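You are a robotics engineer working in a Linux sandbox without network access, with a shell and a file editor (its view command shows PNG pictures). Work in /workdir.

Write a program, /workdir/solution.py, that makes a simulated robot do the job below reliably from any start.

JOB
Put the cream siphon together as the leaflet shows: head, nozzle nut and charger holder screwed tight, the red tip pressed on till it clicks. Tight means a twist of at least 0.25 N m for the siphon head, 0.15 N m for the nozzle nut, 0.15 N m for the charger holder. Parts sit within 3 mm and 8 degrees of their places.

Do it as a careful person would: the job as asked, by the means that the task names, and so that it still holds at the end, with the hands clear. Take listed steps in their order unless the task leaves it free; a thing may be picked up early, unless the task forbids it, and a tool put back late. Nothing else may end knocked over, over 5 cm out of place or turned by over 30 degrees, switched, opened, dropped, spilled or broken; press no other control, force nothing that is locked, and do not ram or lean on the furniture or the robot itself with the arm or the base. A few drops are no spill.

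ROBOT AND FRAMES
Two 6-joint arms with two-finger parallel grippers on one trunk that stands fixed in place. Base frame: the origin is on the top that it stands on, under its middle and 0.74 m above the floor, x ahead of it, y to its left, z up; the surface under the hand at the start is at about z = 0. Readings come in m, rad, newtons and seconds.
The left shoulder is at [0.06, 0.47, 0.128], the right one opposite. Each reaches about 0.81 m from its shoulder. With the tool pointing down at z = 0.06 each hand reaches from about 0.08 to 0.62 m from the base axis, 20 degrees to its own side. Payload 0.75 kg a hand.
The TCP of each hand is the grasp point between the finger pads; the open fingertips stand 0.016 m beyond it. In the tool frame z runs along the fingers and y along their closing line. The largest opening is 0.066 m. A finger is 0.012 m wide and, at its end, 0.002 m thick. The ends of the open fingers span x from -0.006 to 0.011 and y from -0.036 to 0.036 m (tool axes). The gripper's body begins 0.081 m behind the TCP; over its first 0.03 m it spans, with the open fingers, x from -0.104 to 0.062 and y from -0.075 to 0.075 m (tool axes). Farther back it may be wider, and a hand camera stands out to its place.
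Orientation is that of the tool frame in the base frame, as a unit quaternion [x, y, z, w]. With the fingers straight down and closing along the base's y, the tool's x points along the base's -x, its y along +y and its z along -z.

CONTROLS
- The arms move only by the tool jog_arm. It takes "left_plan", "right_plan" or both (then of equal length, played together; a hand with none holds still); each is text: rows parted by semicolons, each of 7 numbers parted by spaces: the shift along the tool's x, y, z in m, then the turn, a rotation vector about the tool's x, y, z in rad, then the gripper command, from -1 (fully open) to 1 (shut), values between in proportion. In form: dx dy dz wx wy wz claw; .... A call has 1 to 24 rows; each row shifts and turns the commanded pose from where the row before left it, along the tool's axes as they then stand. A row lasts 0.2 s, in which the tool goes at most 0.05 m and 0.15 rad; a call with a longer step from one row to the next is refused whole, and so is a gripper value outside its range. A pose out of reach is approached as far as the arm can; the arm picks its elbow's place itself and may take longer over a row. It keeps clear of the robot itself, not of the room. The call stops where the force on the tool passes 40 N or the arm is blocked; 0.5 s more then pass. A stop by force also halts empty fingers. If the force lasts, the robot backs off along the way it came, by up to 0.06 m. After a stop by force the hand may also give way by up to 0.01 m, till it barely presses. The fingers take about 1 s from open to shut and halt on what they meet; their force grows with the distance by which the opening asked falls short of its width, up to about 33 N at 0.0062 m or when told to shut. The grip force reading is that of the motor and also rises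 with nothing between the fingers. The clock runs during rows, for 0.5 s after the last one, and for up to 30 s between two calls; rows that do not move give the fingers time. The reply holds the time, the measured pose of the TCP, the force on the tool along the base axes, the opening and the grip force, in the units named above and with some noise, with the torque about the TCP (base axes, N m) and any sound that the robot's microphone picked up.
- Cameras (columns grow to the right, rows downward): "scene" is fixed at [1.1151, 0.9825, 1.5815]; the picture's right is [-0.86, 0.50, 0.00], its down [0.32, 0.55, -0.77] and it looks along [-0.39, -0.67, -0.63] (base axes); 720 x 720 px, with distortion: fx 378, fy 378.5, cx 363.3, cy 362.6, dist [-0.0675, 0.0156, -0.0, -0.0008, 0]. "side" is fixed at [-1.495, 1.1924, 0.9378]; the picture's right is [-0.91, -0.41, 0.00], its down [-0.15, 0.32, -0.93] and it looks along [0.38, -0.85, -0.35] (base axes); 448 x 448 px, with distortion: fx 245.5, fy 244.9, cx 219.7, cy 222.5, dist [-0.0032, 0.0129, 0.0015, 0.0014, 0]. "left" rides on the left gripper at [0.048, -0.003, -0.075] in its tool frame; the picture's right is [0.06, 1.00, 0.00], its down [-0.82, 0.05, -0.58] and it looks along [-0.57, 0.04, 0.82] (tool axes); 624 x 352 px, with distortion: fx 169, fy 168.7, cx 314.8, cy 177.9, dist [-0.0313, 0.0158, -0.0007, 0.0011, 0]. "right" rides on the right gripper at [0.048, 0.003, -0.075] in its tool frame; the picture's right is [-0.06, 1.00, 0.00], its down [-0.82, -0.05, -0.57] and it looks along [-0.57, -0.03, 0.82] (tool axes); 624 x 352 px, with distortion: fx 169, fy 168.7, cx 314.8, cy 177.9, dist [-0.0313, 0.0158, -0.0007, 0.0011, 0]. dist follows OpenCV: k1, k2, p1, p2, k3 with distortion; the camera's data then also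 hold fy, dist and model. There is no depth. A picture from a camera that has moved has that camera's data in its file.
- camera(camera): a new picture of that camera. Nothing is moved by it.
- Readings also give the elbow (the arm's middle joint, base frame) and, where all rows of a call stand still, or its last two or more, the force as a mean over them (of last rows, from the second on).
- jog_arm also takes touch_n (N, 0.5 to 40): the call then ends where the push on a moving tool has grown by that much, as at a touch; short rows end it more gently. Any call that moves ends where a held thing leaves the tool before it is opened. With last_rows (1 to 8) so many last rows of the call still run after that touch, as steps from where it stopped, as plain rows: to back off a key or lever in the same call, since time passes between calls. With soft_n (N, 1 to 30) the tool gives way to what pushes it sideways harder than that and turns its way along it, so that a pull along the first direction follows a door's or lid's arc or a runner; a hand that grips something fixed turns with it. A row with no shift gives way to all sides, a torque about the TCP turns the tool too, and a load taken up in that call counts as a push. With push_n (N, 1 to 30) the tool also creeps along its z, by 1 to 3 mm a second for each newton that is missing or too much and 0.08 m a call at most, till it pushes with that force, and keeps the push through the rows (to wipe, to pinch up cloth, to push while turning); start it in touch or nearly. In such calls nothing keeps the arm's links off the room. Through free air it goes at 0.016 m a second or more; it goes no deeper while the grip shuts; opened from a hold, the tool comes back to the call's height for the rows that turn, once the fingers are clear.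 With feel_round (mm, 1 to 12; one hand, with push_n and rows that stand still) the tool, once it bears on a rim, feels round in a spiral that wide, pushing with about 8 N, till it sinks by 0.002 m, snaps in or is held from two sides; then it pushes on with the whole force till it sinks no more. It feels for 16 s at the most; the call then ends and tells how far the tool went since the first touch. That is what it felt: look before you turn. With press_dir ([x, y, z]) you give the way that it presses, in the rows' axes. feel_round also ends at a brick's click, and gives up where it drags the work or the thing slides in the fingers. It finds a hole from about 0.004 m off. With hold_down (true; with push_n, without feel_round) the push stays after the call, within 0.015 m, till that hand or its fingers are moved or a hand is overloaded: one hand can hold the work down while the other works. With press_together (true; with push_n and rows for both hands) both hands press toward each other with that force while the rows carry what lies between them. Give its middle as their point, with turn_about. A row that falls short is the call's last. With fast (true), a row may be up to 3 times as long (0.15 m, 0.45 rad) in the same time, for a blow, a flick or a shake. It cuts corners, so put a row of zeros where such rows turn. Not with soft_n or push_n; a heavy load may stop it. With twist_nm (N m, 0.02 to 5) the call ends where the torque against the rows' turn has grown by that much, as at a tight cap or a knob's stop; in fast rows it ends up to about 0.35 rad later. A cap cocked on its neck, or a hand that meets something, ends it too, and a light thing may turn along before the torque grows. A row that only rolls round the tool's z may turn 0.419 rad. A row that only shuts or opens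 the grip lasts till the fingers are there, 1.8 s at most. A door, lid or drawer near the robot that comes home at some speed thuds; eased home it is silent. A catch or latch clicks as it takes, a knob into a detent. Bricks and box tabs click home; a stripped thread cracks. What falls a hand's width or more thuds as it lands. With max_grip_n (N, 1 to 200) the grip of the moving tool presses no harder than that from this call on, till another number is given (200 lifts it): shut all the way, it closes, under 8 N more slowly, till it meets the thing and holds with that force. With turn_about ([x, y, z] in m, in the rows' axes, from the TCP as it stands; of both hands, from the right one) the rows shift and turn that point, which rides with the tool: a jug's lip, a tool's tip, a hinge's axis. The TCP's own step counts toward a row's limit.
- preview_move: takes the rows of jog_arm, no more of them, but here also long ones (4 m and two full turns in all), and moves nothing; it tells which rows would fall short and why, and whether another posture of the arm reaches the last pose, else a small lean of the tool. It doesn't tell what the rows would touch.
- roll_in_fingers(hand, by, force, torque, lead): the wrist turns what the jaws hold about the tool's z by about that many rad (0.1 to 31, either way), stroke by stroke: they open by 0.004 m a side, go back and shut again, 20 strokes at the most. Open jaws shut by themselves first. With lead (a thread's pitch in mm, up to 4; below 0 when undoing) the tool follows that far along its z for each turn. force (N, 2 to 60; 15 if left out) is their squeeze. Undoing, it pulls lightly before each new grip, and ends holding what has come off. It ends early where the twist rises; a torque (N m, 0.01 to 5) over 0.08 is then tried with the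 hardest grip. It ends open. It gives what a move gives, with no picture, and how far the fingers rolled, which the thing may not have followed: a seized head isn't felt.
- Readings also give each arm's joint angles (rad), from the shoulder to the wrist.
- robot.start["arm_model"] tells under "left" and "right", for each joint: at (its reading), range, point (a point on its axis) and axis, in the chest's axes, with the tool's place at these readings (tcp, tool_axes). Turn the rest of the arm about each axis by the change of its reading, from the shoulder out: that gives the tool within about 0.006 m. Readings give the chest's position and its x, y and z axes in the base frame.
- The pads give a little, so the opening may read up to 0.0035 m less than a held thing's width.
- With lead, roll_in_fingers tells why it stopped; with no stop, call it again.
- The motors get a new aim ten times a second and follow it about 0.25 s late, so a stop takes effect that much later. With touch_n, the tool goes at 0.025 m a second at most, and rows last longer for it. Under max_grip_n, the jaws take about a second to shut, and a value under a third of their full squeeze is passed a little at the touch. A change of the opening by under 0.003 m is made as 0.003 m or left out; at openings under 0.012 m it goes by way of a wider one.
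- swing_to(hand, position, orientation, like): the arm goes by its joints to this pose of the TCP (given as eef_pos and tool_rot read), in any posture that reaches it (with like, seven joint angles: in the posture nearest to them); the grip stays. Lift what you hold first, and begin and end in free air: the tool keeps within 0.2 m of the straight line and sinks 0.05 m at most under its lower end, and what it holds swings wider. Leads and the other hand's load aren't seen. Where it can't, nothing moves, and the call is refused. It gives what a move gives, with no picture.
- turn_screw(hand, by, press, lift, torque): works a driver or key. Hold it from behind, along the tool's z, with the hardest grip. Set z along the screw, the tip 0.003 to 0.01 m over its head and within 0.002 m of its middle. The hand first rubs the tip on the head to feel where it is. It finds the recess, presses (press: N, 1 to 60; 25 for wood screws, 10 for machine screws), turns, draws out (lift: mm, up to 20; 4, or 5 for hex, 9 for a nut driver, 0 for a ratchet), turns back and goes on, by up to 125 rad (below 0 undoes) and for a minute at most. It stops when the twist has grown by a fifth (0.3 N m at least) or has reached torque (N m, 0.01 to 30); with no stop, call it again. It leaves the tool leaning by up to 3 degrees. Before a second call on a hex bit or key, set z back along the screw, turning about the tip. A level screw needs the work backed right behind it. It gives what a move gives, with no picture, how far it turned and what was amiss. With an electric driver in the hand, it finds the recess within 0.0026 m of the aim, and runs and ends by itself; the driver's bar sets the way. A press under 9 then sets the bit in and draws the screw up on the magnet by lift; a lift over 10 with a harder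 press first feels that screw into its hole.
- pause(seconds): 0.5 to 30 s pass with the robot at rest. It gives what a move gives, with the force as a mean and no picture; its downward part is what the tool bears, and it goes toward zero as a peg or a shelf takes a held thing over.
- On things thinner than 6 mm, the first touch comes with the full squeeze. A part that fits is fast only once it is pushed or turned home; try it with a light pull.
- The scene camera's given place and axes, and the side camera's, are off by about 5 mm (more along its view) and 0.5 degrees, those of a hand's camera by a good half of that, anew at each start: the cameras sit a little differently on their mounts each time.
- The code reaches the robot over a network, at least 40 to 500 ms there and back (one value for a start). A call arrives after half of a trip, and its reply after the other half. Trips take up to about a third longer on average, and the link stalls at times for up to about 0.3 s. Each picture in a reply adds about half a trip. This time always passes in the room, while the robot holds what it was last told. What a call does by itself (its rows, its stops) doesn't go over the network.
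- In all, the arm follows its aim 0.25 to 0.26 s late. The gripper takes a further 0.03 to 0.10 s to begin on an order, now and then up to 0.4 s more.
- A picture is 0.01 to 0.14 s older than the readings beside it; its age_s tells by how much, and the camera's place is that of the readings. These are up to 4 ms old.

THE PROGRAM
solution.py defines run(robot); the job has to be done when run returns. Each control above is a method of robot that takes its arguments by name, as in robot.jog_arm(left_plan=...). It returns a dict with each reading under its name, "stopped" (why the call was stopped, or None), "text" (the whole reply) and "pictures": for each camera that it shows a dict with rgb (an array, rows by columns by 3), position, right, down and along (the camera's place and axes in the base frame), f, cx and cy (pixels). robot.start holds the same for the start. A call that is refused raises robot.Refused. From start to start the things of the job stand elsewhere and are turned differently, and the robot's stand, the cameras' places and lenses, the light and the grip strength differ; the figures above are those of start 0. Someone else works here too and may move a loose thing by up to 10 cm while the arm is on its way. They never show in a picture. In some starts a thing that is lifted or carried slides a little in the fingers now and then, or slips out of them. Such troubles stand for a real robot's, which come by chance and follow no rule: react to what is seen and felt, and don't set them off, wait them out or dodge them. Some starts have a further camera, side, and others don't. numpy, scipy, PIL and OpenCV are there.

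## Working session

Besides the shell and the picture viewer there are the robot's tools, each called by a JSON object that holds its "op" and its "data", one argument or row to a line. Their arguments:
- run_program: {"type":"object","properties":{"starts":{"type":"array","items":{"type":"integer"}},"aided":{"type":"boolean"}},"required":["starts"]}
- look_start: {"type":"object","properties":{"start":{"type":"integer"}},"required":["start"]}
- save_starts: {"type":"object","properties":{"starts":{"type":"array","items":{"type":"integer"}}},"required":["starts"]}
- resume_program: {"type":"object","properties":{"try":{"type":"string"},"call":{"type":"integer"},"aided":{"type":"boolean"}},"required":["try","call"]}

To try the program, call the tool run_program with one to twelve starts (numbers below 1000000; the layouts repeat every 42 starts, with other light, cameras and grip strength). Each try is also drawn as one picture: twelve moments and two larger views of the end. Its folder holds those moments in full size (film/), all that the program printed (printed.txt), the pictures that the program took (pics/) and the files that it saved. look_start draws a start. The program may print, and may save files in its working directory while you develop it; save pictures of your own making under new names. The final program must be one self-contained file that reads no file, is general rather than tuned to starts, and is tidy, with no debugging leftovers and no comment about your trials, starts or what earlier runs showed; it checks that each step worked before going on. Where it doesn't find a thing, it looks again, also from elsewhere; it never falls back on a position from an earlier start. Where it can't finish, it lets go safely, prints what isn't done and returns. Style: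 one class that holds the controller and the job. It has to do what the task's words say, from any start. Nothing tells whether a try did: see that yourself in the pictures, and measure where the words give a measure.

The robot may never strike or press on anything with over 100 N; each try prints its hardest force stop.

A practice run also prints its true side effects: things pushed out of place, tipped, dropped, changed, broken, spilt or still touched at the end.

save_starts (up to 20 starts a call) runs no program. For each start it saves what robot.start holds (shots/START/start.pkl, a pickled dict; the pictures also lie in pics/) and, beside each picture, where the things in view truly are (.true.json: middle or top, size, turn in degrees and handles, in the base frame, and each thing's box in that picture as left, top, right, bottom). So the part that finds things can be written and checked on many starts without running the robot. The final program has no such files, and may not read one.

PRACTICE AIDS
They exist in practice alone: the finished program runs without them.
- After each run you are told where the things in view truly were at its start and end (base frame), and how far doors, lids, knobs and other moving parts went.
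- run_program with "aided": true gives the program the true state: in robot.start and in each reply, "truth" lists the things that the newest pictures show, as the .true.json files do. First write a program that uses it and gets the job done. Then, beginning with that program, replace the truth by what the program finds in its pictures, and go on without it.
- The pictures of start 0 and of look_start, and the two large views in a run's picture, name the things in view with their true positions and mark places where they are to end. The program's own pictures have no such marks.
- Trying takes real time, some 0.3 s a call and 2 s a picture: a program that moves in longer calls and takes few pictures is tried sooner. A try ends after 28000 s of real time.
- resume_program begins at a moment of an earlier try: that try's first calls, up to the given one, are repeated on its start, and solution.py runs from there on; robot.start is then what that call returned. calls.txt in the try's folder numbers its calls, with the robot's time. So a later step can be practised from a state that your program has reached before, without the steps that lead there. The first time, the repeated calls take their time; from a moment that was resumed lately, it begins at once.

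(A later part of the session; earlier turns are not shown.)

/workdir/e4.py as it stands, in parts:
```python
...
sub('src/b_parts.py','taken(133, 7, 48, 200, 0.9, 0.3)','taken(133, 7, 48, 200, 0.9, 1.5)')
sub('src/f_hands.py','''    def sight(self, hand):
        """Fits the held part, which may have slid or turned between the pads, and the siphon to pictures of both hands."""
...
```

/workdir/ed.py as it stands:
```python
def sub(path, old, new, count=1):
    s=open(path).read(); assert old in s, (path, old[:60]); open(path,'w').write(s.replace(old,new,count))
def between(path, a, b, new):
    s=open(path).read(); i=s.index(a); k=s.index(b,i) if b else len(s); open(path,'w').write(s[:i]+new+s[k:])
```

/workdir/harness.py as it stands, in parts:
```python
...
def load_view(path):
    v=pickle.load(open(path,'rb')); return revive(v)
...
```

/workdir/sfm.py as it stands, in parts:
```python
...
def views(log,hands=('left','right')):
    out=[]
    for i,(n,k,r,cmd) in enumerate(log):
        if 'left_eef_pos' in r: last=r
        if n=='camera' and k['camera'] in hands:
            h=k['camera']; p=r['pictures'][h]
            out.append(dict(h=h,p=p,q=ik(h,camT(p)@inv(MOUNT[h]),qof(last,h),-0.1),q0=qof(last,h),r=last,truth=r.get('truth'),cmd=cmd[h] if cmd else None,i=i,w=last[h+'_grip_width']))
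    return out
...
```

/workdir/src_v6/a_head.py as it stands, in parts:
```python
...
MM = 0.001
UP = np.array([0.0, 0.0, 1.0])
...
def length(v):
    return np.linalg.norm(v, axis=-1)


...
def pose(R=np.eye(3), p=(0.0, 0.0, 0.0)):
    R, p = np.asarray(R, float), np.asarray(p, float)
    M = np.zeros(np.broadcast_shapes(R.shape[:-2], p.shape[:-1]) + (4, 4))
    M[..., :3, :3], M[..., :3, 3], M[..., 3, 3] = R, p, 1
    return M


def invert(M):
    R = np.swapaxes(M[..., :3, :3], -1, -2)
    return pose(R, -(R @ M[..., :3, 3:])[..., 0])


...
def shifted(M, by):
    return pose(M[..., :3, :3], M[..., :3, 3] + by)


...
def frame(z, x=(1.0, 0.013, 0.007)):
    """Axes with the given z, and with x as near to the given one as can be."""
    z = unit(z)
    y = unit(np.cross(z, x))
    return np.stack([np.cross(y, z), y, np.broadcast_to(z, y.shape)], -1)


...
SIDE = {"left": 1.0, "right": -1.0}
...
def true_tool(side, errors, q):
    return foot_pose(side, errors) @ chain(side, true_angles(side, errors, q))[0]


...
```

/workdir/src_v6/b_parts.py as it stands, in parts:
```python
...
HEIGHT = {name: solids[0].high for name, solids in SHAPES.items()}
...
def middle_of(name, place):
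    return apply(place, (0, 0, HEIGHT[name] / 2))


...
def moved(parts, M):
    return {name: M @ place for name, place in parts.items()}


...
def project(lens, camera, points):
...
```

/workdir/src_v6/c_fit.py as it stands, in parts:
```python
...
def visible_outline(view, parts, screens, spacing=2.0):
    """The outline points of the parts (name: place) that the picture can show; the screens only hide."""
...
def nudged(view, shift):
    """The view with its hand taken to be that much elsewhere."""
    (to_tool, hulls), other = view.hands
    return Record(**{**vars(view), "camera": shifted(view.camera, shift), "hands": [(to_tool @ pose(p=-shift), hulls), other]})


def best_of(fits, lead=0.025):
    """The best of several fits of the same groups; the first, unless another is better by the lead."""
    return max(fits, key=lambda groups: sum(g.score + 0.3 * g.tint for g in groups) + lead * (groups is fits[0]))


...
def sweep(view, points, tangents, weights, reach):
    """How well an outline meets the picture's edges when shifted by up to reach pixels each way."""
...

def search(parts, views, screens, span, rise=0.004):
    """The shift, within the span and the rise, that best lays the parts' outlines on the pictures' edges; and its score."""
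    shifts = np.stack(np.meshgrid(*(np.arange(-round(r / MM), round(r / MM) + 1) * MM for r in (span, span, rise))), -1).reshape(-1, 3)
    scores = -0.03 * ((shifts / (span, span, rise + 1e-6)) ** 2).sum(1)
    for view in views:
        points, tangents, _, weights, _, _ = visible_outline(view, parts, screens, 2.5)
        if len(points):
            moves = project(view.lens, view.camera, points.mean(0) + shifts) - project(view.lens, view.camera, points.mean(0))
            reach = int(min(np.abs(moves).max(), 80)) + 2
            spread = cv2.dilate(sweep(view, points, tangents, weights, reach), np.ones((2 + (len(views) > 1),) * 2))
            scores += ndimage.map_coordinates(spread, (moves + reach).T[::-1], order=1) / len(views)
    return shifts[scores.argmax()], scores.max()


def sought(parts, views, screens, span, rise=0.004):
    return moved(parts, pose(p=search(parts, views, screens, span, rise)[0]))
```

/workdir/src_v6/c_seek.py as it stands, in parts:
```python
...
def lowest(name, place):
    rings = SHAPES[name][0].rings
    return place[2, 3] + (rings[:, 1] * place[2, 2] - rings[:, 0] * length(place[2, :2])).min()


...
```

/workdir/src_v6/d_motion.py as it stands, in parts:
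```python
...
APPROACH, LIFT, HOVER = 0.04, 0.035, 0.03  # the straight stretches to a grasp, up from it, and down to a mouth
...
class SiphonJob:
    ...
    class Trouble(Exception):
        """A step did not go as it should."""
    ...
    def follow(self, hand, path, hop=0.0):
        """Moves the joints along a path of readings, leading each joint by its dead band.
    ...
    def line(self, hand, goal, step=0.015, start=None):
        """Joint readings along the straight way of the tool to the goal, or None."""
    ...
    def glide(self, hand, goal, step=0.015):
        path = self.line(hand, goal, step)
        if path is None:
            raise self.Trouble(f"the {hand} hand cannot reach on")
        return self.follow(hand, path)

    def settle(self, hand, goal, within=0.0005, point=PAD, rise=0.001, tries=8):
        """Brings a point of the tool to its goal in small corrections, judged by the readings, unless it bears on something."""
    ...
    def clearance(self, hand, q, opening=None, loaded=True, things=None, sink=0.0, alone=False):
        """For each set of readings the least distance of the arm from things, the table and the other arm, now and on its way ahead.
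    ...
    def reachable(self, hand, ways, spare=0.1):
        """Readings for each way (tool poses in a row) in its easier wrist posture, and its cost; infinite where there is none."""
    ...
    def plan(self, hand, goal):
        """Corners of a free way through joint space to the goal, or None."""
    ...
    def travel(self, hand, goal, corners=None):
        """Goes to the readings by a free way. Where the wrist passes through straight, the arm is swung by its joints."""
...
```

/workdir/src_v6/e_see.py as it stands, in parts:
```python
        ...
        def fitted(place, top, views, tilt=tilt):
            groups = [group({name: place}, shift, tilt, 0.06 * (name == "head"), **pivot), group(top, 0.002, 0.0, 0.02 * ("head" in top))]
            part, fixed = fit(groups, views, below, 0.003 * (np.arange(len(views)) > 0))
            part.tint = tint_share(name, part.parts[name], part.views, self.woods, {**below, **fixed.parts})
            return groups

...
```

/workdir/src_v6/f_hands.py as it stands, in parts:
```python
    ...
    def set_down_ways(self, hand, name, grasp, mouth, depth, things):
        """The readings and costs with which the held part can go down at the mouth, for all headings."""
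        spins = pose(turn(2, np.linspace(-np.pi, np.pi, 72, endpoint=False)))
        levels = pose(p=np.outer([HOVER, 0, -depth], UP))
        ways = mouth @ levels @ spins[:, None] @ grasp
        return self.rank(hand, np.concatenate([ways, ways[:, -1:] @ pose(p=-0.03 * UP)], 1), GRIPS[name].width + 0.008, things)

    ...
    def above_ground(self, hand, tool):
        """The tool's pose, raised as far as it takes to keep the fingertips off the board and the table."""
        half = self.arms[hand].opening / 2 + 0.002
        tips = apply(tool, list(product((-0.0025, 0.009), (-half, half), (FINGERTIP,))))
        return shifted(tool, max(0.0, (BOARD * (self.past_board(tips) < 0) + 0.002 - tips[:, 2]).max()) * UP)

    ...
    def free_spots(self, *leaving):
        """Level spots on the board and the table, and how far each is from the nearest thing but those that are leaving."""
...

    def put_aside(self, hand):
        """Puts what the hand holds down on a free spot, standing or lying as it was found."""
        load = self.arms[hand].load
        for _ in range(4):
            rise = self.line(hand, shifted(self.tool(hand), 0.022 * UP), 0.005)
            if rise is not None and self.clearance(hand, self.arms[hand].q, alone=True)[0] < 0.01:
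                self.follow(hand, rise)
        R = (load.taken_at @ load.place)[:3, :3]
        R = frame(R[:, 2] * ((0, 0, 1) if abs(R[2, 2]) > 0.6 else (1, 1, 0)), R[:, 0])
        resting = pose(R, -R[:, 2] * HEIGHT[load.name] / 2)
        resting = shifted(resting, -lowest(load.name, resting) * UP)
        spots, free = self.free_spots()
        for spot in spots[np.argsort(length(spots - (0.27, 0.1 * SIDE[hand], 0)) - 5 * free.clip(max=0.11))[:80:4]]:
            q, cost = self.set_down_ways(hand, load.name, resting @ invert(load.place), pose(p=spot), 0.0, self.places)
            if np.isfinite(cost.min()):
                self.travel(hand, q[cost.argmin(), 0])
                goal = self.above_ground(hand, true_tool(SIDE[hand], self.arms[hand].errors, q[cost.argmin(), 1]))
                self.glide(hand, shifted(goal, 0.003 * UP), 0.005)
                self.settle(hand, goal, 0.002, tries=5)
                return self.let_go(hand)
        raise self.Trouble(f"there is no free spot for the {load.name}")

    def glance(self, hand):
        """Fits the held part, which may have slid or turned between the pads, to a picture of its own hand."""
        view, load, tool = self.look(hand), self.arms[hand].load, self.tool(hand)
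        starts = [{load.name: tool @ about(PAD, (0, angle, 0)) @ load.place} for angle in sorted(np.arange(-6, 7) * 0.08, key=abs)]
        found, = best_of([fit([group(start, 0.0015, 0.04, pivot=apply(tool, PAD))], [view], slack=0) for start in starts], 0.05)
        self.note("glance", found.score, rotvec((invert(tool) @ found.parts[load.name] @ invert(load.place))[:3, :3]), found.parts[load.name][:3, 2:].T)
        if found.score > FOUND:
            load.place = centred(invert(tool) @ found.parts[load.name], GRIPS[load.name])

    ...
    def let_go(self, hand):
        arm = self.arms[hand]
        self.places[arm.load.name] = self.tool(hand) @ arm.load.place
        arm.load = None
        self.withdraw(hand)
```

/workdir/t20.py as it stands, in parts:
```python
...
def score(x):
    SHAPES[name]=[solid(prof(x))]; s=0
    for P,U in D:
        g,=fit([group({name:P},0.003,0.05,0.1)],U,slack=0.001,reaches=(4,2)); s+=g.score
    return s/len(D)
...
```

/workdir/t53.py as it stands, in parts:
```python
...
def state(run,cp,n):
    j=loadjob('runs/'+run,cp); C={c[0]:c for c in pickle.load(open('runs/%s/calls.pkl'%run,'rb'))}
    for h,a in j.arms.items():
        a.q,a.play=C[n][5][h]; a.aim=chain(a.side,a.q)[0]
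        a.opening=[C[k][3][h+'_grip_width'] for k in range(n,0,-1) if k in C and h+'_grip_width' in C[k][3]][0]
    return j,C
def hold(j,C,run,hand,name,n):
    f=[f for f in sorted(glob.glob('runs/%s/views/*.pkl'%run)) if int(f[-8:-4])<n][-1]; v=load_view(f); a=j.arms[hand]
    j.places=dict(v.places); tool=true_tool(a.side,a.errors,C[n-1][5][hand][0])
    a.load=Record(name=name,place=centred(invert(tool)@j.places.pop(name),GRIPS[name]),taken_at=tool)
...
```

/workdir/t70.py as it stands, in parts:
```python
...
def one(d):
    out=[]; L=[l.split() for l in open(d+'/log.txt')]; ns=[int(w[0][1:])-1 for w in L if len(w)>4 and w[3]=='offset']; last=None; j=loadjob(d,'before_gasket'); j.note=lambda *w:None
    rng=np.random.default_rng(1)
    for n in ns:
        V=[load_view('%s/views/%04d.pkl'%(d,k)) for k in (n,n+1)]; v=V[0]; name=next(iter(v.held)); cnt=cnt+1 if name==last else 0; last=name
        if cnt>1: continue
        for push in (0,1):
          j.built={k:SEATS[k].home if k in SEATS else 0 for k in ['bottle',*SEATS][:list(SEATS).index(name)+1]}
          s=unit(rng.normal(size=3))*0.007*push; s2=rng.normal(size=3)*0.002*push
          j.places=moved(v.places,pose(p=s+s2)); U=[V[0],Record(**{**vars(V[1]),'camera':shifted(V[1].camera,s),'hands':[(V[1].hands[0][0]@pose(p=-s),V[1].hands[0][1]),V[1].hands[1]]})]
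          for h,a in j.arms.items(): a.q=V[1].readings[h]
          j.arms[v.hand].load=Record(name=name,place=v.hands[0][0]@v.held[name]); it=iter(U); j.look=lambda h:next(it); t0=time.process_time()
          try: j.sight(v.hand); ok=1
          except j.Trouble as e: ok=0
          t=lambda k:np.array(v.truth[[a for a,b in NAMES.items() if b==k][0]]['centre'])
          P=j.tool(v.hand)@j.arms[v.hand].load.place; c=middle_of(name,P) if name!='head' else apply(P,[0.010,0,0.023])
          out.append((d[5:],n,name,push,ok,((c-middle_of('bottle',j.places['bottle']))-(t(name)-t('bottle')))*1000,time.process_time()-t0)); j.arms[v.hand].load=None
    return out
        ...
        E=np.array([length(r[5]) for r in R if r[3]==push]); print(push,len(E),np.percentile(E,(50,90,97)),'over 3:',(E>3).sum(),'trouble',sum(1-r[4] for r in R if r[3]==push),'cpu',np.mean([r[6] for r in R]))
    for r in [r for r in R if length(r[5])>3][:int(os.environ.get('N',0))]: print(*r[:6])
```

```bash
cd /workdir && python - <<'EOF'
from ed import *
between('src/e_see.py','        shown = sought(top, views[:1], {name: places[0]}, 0.008)','        shown, agreed = first[1].parts','''        def agreeing(parts, screens):
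            return views[:1] + [nudged(view, -search(parts, [view], screens, 0.013, 0.012)[0]) for view in views[1:]]

        part = {name: places[0]}
        shown, agreed = sought(top, views[:1], part, 0.012, 0.01), agreeing(part, below)
        first = best_of([fitted(places[0], top, views), fitted(places[0], shown, agreeing(shown, part)),
                         fitted(places[0], sought(top, agreed, part, 0.014, 0.012), agreed)])
''')
EOF
./build.sh; time N=40 python t70.py 030
```

```text
0 168 [1.  1.8 3. ] over 3: 6 trouble 0 cpu 1.0432295363422621
1 168 [1.1 3.5 6.6] over 3: 22 trouble 0 cpu 1.0432295363422621
030_start17 323 nut 1 1 [-4.3  4.4  1.9]
030_start17 327 nut 1 1 [-5.2 -7.   9. ]
030_start20 544 holder 1 1 [ 6.4 -1.5 -0.4]
030_start20 548 holder 1 1 [-3.5  0.6  2.1]
030_start23 505 piston 1 1 [ 5.1  3.2 -4.2]
030_start23 508 piston 1 1 [ 3.4  1.3 -1.1]
030_start23 769 holder 1 1 [ 3.2 -2.3  4.1]
030_start25 733 tip 1 1 [3.  1.5 0. ]
030_start26 532 holder 1 1 [-1.3 -2.2  1.7]
030_start27 480 charger 1 1 [-0.8 -1.9  3.1]
030_start28 327 nut 1 1 [-2.2  2.4  0.9]
030_start28 519 holder 0 1 [ 1.4  2.5 -0.9]
030_start29 313 nut 1 1 [-4.6 -5.5  9.2]
030_start30 540 nut 1 1 [1.8 6.6 1.2]
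030_start30 733 holder 1 1 [ 3.7 -2.   0.7]
030_start30 872 tip 0 1 [-3.6 -3.4 -0.8]
030_start31 620 holder 1 1 [ 3.7 -0.6 -0.6]
030_start31 793 tip 0 1 [ 0.1 -0.6  3. ]
030_start31 793 tip 1 1 [ 0.7 -0.4  2.9]
030_start31 796 tip 1 1 [-0.2 -1.3  2.8]
030_start32 144 head 0 1 [ 0.8 -0.4 -3.8]
030_start32 144 head 1 1 [ 0.8 -0.4 -3.9]
030_start32 148 head 0 1 [ 0.7 -0.7 -3.5]
030_start32 304 piston 1 1 [-0.3  0.4 -4.2]
030_start32 534 holder 1 1 [ 3.5 -2.5 -1.3]
030_start32 537 holder 1 1 [-5.1  2.8  3.7]
030_start32 670 tip 1 1 [2.9 2.6 1. ]
030_start33 703 holder 0 1 [-2.1 -3.7  0.6]
real	3m0.769s
user	5m52.208s
sys	0m0.498s
```

```bash
cd /workdir && python - <<'EOF'
from ed import *
between('src/c_fit.py','def search(parts','def sought(','''def best_shift(trials, span, rise):
    """The shift, within the span and the rise, that best lays outlines on the pictures' edges; and its score.

    Each trial holds parts, a picture, screens, and whether these parts go with the shift (1) or against it (-1)."""
    shifts = np.stack(np.meshgrid(*(np.arange(-round(r / MM), round(r / MM) + 1) * MM for r in (span, span, rise))), -1).reshape(-1, 3)
    scores = -0.03 * ((shifts / (span, span, rise + 1e-6)) ** 2).sum(1)
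    for parts, view, screens, sign in trials:
        points, tangents, _, weights, _, _ = visible_outline(view, parts, screens, 2.5)
        if len(points):
            moves = project(view.lens, view.camera, points.mean(0) + sign * shifts) - project(view.lens, view.camera, points.mean(0))
            reach = int(min(np.abs(moves).max(), 80)) + 2
            spread = cv2.dilate(sweep(view, points, tangents, weights, reach), np.ones((2 + (len(trials) > 1),) * 2))
            scores += ndimage.map_coordinates(spread, (moves + reach).T[::-1], order=1) / len(trials)
    return shifts[scores.argmax()], scores.max()


def search(parts, views, screens, span, rise=0.004):
    return best_shift([(parts, view, screens, 1) for view in views], span, rise)


''')
between('src/e_see.py','        part = {name: places[0]}','        shown, agreed = first[1].parts','''        part = {name: places[0]}
        shown, by_part, by_top = sought(top, views[:1], part, 0.012, 0.01), agreeing(part, below), agreeing(top, part)
        gap = best_shift([(top, views[0], part, 1)] + [(part, view, below, -1) for view in by_top[1:]], 0.014, 0.012)[0]
        starts = [(top, views), (shown, agreeing(shown, part)), (sought(top, by_part, part, 0.014, 0.012), by_part),
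                  (moved(top, pose(p=gap)), views[:1] + [nudged(view, gap) for view in by_top[1:]])]
        fits = [fitted(places[0], *start) for start in starts]; self.dbg = fits
        first = best_of(fits)
''')
sub('t70.py',"time.process_time()-t0))","time.process_time()-t0,['%.2f+%.2f+%.2f %.1f'%(a.score,b.score,a.tint,1000*length(middle_of(name,a.parts[name])-middle_of(name,P)-(next(iter(b.parts.values()))-j.places[next(iter(b.parts))])[:3,3]+((c-middle_of('bottle',j.places['bottle']))-(t(name)-t('bottle'))))) for a,b in getattr(j,'dbg',[])]))")
sub('t70.py',"print(*r[:6])","print(*r[:6],' | '.join(r[7]))")
EOF
./build.sh; time N=40 python t70.py 030
```

```text
0 168 [1.  1.8 2.7] over 3: 5 trouble 0 cpu 1.098240661348214
1 168 [1.1 3.2 5.7] over 3: 19 trouble 0 cpu 1.098240661348214
030_start17 327 nut 1 1 [1.1 0.4 2.9] 0.50+0.40+1.00 10.8 | 0.50+0.57+1.00 12.6 | 0.61+0.41+1.00 8.2 | 0.59+0.48+1.00 3.1
030_start20 544 holder 1 1 [ 6.4 -1.5 -0.4] 0.71+0.64+0.66 6.6 | 0.71+0.64+0.65 6.5 | 0.71+0.64+0.66 6.7 | 0.71+0.65+0.66 6.5
030_start20 548 holder 1 1 [-3.8  0.7  1.1] 0.64+0.66+0.66 7.2 | 0.60+0.65+0.64 7.2 | 0.71+0.62+0.65 4.1 | 0.71+0.64+0.64 4.0
030_start23 383 head 1 1 [-0.5 -1.6 -7.5] 0.50+0.54+1.00 3.6 | 0.50+0.59+1.00 2.3 | 0.51+0.59+1.00 2.4 | 0.47+0.63+1.00 7.7
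030_start23 505 piston 1 1 [ 5.1  3.2 -4.2] 0.60+0.41+0.42 6.8 | 0.64+0.43+0.53 9.1 | 0.64+0.43+0.58 7.3 | 0.62+0.43+0.52 8.0
030_start23 508 piston 1 1 [ 3.4  1.3 -1.1] 0.58+0.45+0.51 7.7 | 0.55+0.45+0.30 7.8 | 0.69+0.43+0.46 3.8 | 0.68+0.42+0.46 5.1
030_start23 769 holder 1 1 [ 3.2 -2.3  4.1] 0.62+0.59+0.87 5.7 | 0.61+0.59+0.87 3.7 | 0.63+0.59+0.87 3.9 | 0.64+0.59+0.87 3.8
030_start25 733 tip 1 1 [3.  1.5 0. ] 0.52+0.42+0.55 5.4 | 0.49+0.45+0.52 9.2 | 0.58+0.47+0.65 3.4 | 0.57+0.47+0.65 3.4
030_start27 480 charger 1 1 [-0.8 -1.9  3.1] 0.61+0.58+0.61 3.7 | 0.61+0.58+0.61 3.4 | 0.60+0.58+0.68 0.5 | 0.59+0.58+0.66 0.6
030_start28 327 nut 1 1 [-2.2  2.4  0.9] 0.52+0.51+1.00 6.2 | 0.52+0.59+1.00 2.9 | 0.64+0.58+1.00 3.4 | 0.61+0.59+1.00 1.2
030_start28 519 holder 0 1 [ 1.4  2.5 -0.9] 0.62+0.61+0.92 3.1 | 0.62+0.62+0.92 3.4 | 0.62+0.61+0.92 3.2 | 0.65+0.61+0.93 1.8
030_start30 540 nut 1 1 [1.8 6.6 1.2] 0.59+0.21+1.00 9.6 | 0.62+0.55+1.00 6.9 | 0.62+0.53+1.00 2.7 | 0.62+0.55+1.00 4.4
030_start30 733 holder 1 1 [ 3.7 -2.   0.7] 0.75+0.54+0.71 4.3 | 0.78+0.49+0.70 18.9 | 0.76+0.44+0.72 13.7 | 0.77+0.54+0.71 7.3
030_start31 620 holder 1 1 [ 3.7 -0.6 -0.6] 0.74+0.67+0.86 3.8 | 0.74+0.67+0.86 3.8 | 0.75+0.67+0.86 3.8 | 0.74+0.67+0.86 4.0
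030_start31 793 tip 0 1 [ 0.1 -0.6  3. ] 0.72+0.64+0.57 3.3 | 0.76+0.64+0.57 3.0 | 0.73+0.64+0.59 3.0 | 0.71+0.64+0.56 3.2
030_start31 793 tip 1 1 [ 0.7 -0.4  2.9] 0.68+0.62+0.55 6.2 | 0.73+0.64+0.59 3.0 | 0.73+0.64+0.59 3.0 | 0.73+0.64+0.59 3.0
030_start31 796 tip 1 1 [ 2.4 -9.2 -0.3] 0.65+0.34+0.55 7.0 | 0.69+0.51+0.52 7.2 | 0.67+0.58+0.52 3.1 | 0.75+0.52+0.52 9.5
030_start32 144 head 0 1 [ 0.8 -0.4 -3.8] 0.61+0.63+1.00 4.0 | 0.61+0.63+1.00 4.0 | 0.61+0.63+1.00 4.0 | 0.61+0.63+1.00 4.0
030_start32 144 head 1 1 [ 0.8 -0.4 -3.9] 0.56+0.49+1.00 4.8 | 0.61+0.63+1.00 4.0 | 0.61+0.63+1.00 4.0 | 0.61+0.63+1.00 4.0
030_start32 148 head 0 1 [ 0.7 -0.7 -3.5] 0.59+0.64+1.00 3.6 | 0.59+0.64+1.00 3.6 | 0.59+0.67+1.00 1.4 | 0.59+0.64+1.00 3.6
030_start32 304 piston 1 1 [-0.3  0.4 -4.2] 0.50+0.44+0.66 6.9 | 0.58+0.64+0.61 4.3 | 0.58+0.63+0.62 0.7 | 0.59+0.63+0.62 0.5
030_start32 534 holder 1 1 [ 3.5 -2.5 -1.3] 0.72+0.74+0.86 7.6 | 0.72+0.74+0.86 8.3 | 0.78+0.74+0.86 4.5 | 0.78+0.73+0.86 4.4
030_start32 537 holder 1 1 [-4.2  2.2  3.1] 0.64+0.73+0.88 7.4 | 0.77+0.73+0.85 4.0 | 0.77+0.73+0.85 6.9 | 0.77+0.73+0.85 5.6
030_start33 703 holder 0 1 [-2.1 -3.7  0.6] 0.59+0.59+0.86 5.5 | 0.59+0.59+0.86 5.5 | 0.62+0.59+0.88 4.3 | 0.61+0.59+0.88 2.3
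real	3m9.031s
user	6m10.616s
sys	0m0.531s
```

```bash
cd /workdir && python - <<'EOF'
from ed import *
sub('src/e_see.py','''        fits = [fitted(places[0], *start) for start in starts]; self.dbg = fits
        first = best_of(fits)
''','''        first = best_of([fitted(places[0], *start) for start in starts])
''')
between('src/f_hands.py','    def put_aside(self','    def glance(','''    def resting_ways(self, hand):
        """Ways to put down what the hand holds: on free spots, standing or lying as it was found; at last, where it was found."""
        load = self.arms[hand].load
        R = (load.taken_at @ load.place)[:3, :3]
        R = frame(R[:, 2] * ((0, 0, 1) if abs(R[2, 2]) > 0.6 else (1, 1, 0)), R[:, 0])
        resting = pose(R, -R[:, 2] * HEIGHT[load.name] / 2)
        tool = shifted(resting, -lowest(load.name, resting) * UP) @ invert(load.place)
        spots, free = self.free_spots()
        for spot in spots[np.argsort(length(spots - (0.27, 0.1 * SIDE[hand], 0)) - 5 * free.clip(max=0.11))[:80:4]]:
            grasp = shifted(self.above_ground(hand, shifted(tool, spot)), -spot)
            yield self.set_down_ways(hand, load.name, grasp, pose(p=spot), 0.0, self.places)
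        yield self.reachable(hand, shifted(load.taken_at, np.outer([LIFT, 0], UP))[None], 0.02)

    def put_aside(self, hand):
        """Lifts what the hand holds clear, and puts it down out of the way."""
        for _ in range(4):
            rise = self.line(hand, shifted(self.tool(hand), 0.022 * UP), 0.005)
            if rise is not None and self.clearance(hand, self.arms[hand].q, alone=True)[0] < 0.01:
                self.follow(hand, rise)
        for q, cost in self.resting_ways(hand):
            corners = np.isfinite(cost.min()) and self.plan(hand, q[cost.argmin(), 0])
            if corners:
                self.travel(hand, corners[-1], corners)
                goal = self.above_ground(hand, true_tool(SIDE[hand], self.arms[hand].errors, q[cost.argmin(), 1]))
                self.glide(hand, shifted(goal, 0.003 * UP), 0.005)
                self.settle(hand, goal, 0.002, tries=5)
                return self.let_go(hand)
        raise self.Trouble(f"there is no free spot for the {self.arms[hand].load.name}")

''')
EOF
./build.sh; cat > t71.py <<'EOF'
from t53 import *
j,C=state('030_start25','before_tip',757); hold(j,C,'030_start25','left','tip',722); v=load_view('runs/030_start25/views/0755.pkl'); j.arms['left'].load.place=v.hands[0][0]@v.held['tip']
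print([round(c.min(),1) for q,c in j.resting_ways('left')])
EOF
python t71.py; SKIP="settle\|match" ./seg.sh 030_start23 100 345 170 | grep -v "lowered\|fit gasket" | head -120
```

```text
[np.float64(1.4), np.float64(1.4), np.float64(1.4), np.float64(1.4), np.float64(1.4), np.float64(1.4), np.float64(1.5), np.float64(1.4), np.float64(1.4), np.float64(1.5), np.float64(1.4), np.float64(1.5), np.float64(1.5), np.float64(1.4), np.float64(1.5), np.float64(1.5), np.float64(1.5), np.float64(1.5), np.float64(1.5), np.float64(1.5), np.float64(0.3)]
[100 176s] width gasket 0.0079
[101 178s] bring 1.288 [ 1.36 0.49 1. -0.05 1.2 0.12]
[106 186s] offset [-2.296 -2.70 32.36] [ 0.01 -0.02]
[110 190s] offset [ 0.19 -0.52 10.191 ] [0.00 0. ]
[118 198s] offset [-0.33 -0.07 2.95] [ 0.00 -0.00]
[119 200s] sink [ 0.06 0.97 -1.26] 0 7.794 2.6
[120 201s] sink [ 0.18 -0.94 -0.91] 3.516 7.794 4.1
[121 202s] sink [-0.20 -0.65 -1.13] 6.192 7.794 -1.3
[122 202s] sink [-0.35 -1.71 -1.31] 8.922 7.794 9.8
[123 203s] sunk 1.315
[126 204s] offset [ 1.11 -0.71 10.24] [-0.00 0.00]
[134 212s] offset [0.57 0.76 2.40] [-0.00 -0.00]
[139 216s] offset [ 0.08 -0.38 3.269 ] [0.007 0.00]
[140 218s] sink [ 1.20 -1.48 1.18] 0 7.812 -0.3
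[141 219s] sink [ 1.20 0.15 -0.905 ] 0 7.812 7.7
[142 220s] sink [ 0.05 -1.71 -0.69] 3.315 7.812 8.6
[143 221s] sink [ 0.69 -0.18 -0.84] 6.095 7.812 8.8
[144 222s] sink [ 0.65 -0.03 -1.07] 8.74 7.812 11
[145 222s] sunk 1.078
[148 224s] offset [0.29 0.54 8.68] [-0.00 -0.00]
[155 230s] offset [ 0.05 -0.04 4.11] [-0.00 0.00]
[156 232s] sink [ 0.71 -2.14 4.87] 4.131 7.797 2.6
[157 232s] sink [ 0.00 -0.33 -1.00] 0 7.797 5.7
[158 233s] sink [-0.36 -1.12 -1.02] 2.959 7.797 6.9
[159 234s] sink [-0.55 -1.04 -1.19] 5.717 7.797 9.3
[160 235s] sink [-0.49 -0.92 -1.32] 8.52 7.797 11.2
[161 236s] sunk 1.322
[164 237s] offset [0.46 1.24 9.87] [0.00 0.00]
[174 247s] offset [-0.17 -0.25 1.81] [ 0.00 -0.00]
[175 249s] sink [-0.42 -0.24 -0.16] 0.02756 7.773 0.1
[176 249s] sink [-0.85 -1.42 -1.08] 1.649 7.773 11.7
[176 249s] sunk 1.088
[177 251s] TROUBLE the gasket does not go onto its seat
[192 285s] refit built 0.63 [-1.20 -1.71 0.25] 2.932e-15
[197 297s] grasp gasket left cost 2.604 tilt 0.44 [ 1.23 0.23 1.92 -0.05 1.4 2.9 ] 0.024
[207 316s] width gasket 0.0079
[208 318s] bring 1.382 [ 1.36 0.48 1.03 -0.06 1.18 0.14]
[214 331s] offset [-0.68 2.48 29.16] [ 0.013 -0.01]
[221 338s] offset [-0.68 0.43 8.508 ] [ 0.013 -0.00]
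[225 341s] offset [-0.24 -0.03 3.39] [ 0.00 -0.00]
[226 343s] sink [ 0.015 -0.07 1.33] 0 7.694 1.8
[227 344s] sink [ 0.85 0.93 -1.67] 0 7.694 2.3
[228 345s] sink [-0.91 -0.03 -1.78] 2.828 7.694 -1
[229 346s] sink [-0.73 -0.68 -1.81] 5.785 7.694 3.9
[230 346s] sink [-0.41 -0.64 -2.15] 8.278 7.694 2.7
[231 347s] sunk 2.154
[235 350s] inspect gasket 0.64 [-0.80 -0.85 5.98] 0.01094
[235 350s] truth ('gasket', [0.21, -0.088, 0.154], 114.0, 1, [0.148, 0.16]) ('bottle', [0.211, -0.088, 0.08], 169.0, 0, [0.01, 0.15])
[235 350s] TROUBLE the gasket does not sit right
[284 440s] found tip 0.71 [ 0.16 -0.18 0.01] [-0.13 -0.98 0.055 ]
[284 440s] found holder 0.73 [ 0.28 -0.35 0.02] [ 0.74 -0.66 -0.00]
[284 440s] found head 0.56 [ 0.29 -0.00 0.02] [ 0.01 -0.01 0.99]
[284 440s] found piston 0.57 [0.31 0.13 0.00] [0.60 0.79 0.10]
[284 440s] found charger 0.60 [ 0.21 -0.01 0.04] [0.00 0.00 1. ]
[284 440s] found nut 0.61 [0.14 0.03 0.02] [-0.92 0.37 0.01]
[288 455s] refit built 0.53 [ 1.36 -2.003 -0.22] 2.744e-14
[293 468s] inspect gasket 0.631 [-0.82 -0.55 5.75] 0.005372
[293 468s] truth ('gasket', [0.21, -0.088, 0.154], 114.0, 1, [0.148, 0.16]) ('bottle', [0.211, -0.088, 0.08], 169.0, 0, [0.01, 0.15])
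[293 468s] grasp gasket right cost 1.799 tilt -0.04 [ 1.27 0.14 1.45 0.02 1.46 -2.72] 0.024
[295 478s] hold 1.575 2 [ 1.28 0.41 2.24 -0.03 -1.07 -0.05]
[298 484s] crossed True 0.01701
[300 486s] refit built 0.71 [-0.02 1.62 -0.78] -2.612e-15
[304 490s] refit built 0.67 [-0.42 0.44 -0.49] 2.725e-15
[308 496s] width bottle 0.059
[317 511s] width gasket 0.0083
[323 521s] crossed True 0.01631
[324 524s] bring 1.118 [ 1.27 0.15 1.47 0.02 1.42 -2.72]
[327 530s] crossed True 0.01771
[331 532s] offset [ 0.62 1.40 36.64 ] [-0.02 -0.00]
[336 538s] offset [-0.52 1.16 10.11] [ 0.00 -0.01]
[340 541s] offset [-0.33 -0.26 4.71] [-0.00 -0.00]
[341 543s] sink [ 0.07 -0.67 1.65] 0 4.5 2.3
[342 544s] sink [ 0.06 1.027 -0.13] 0.31 4.5 3.2
[343 544s] sink [-0.22 0.83 -1.52] 1.226 4.5 10.7
[343 544s] sunk 1.527
```

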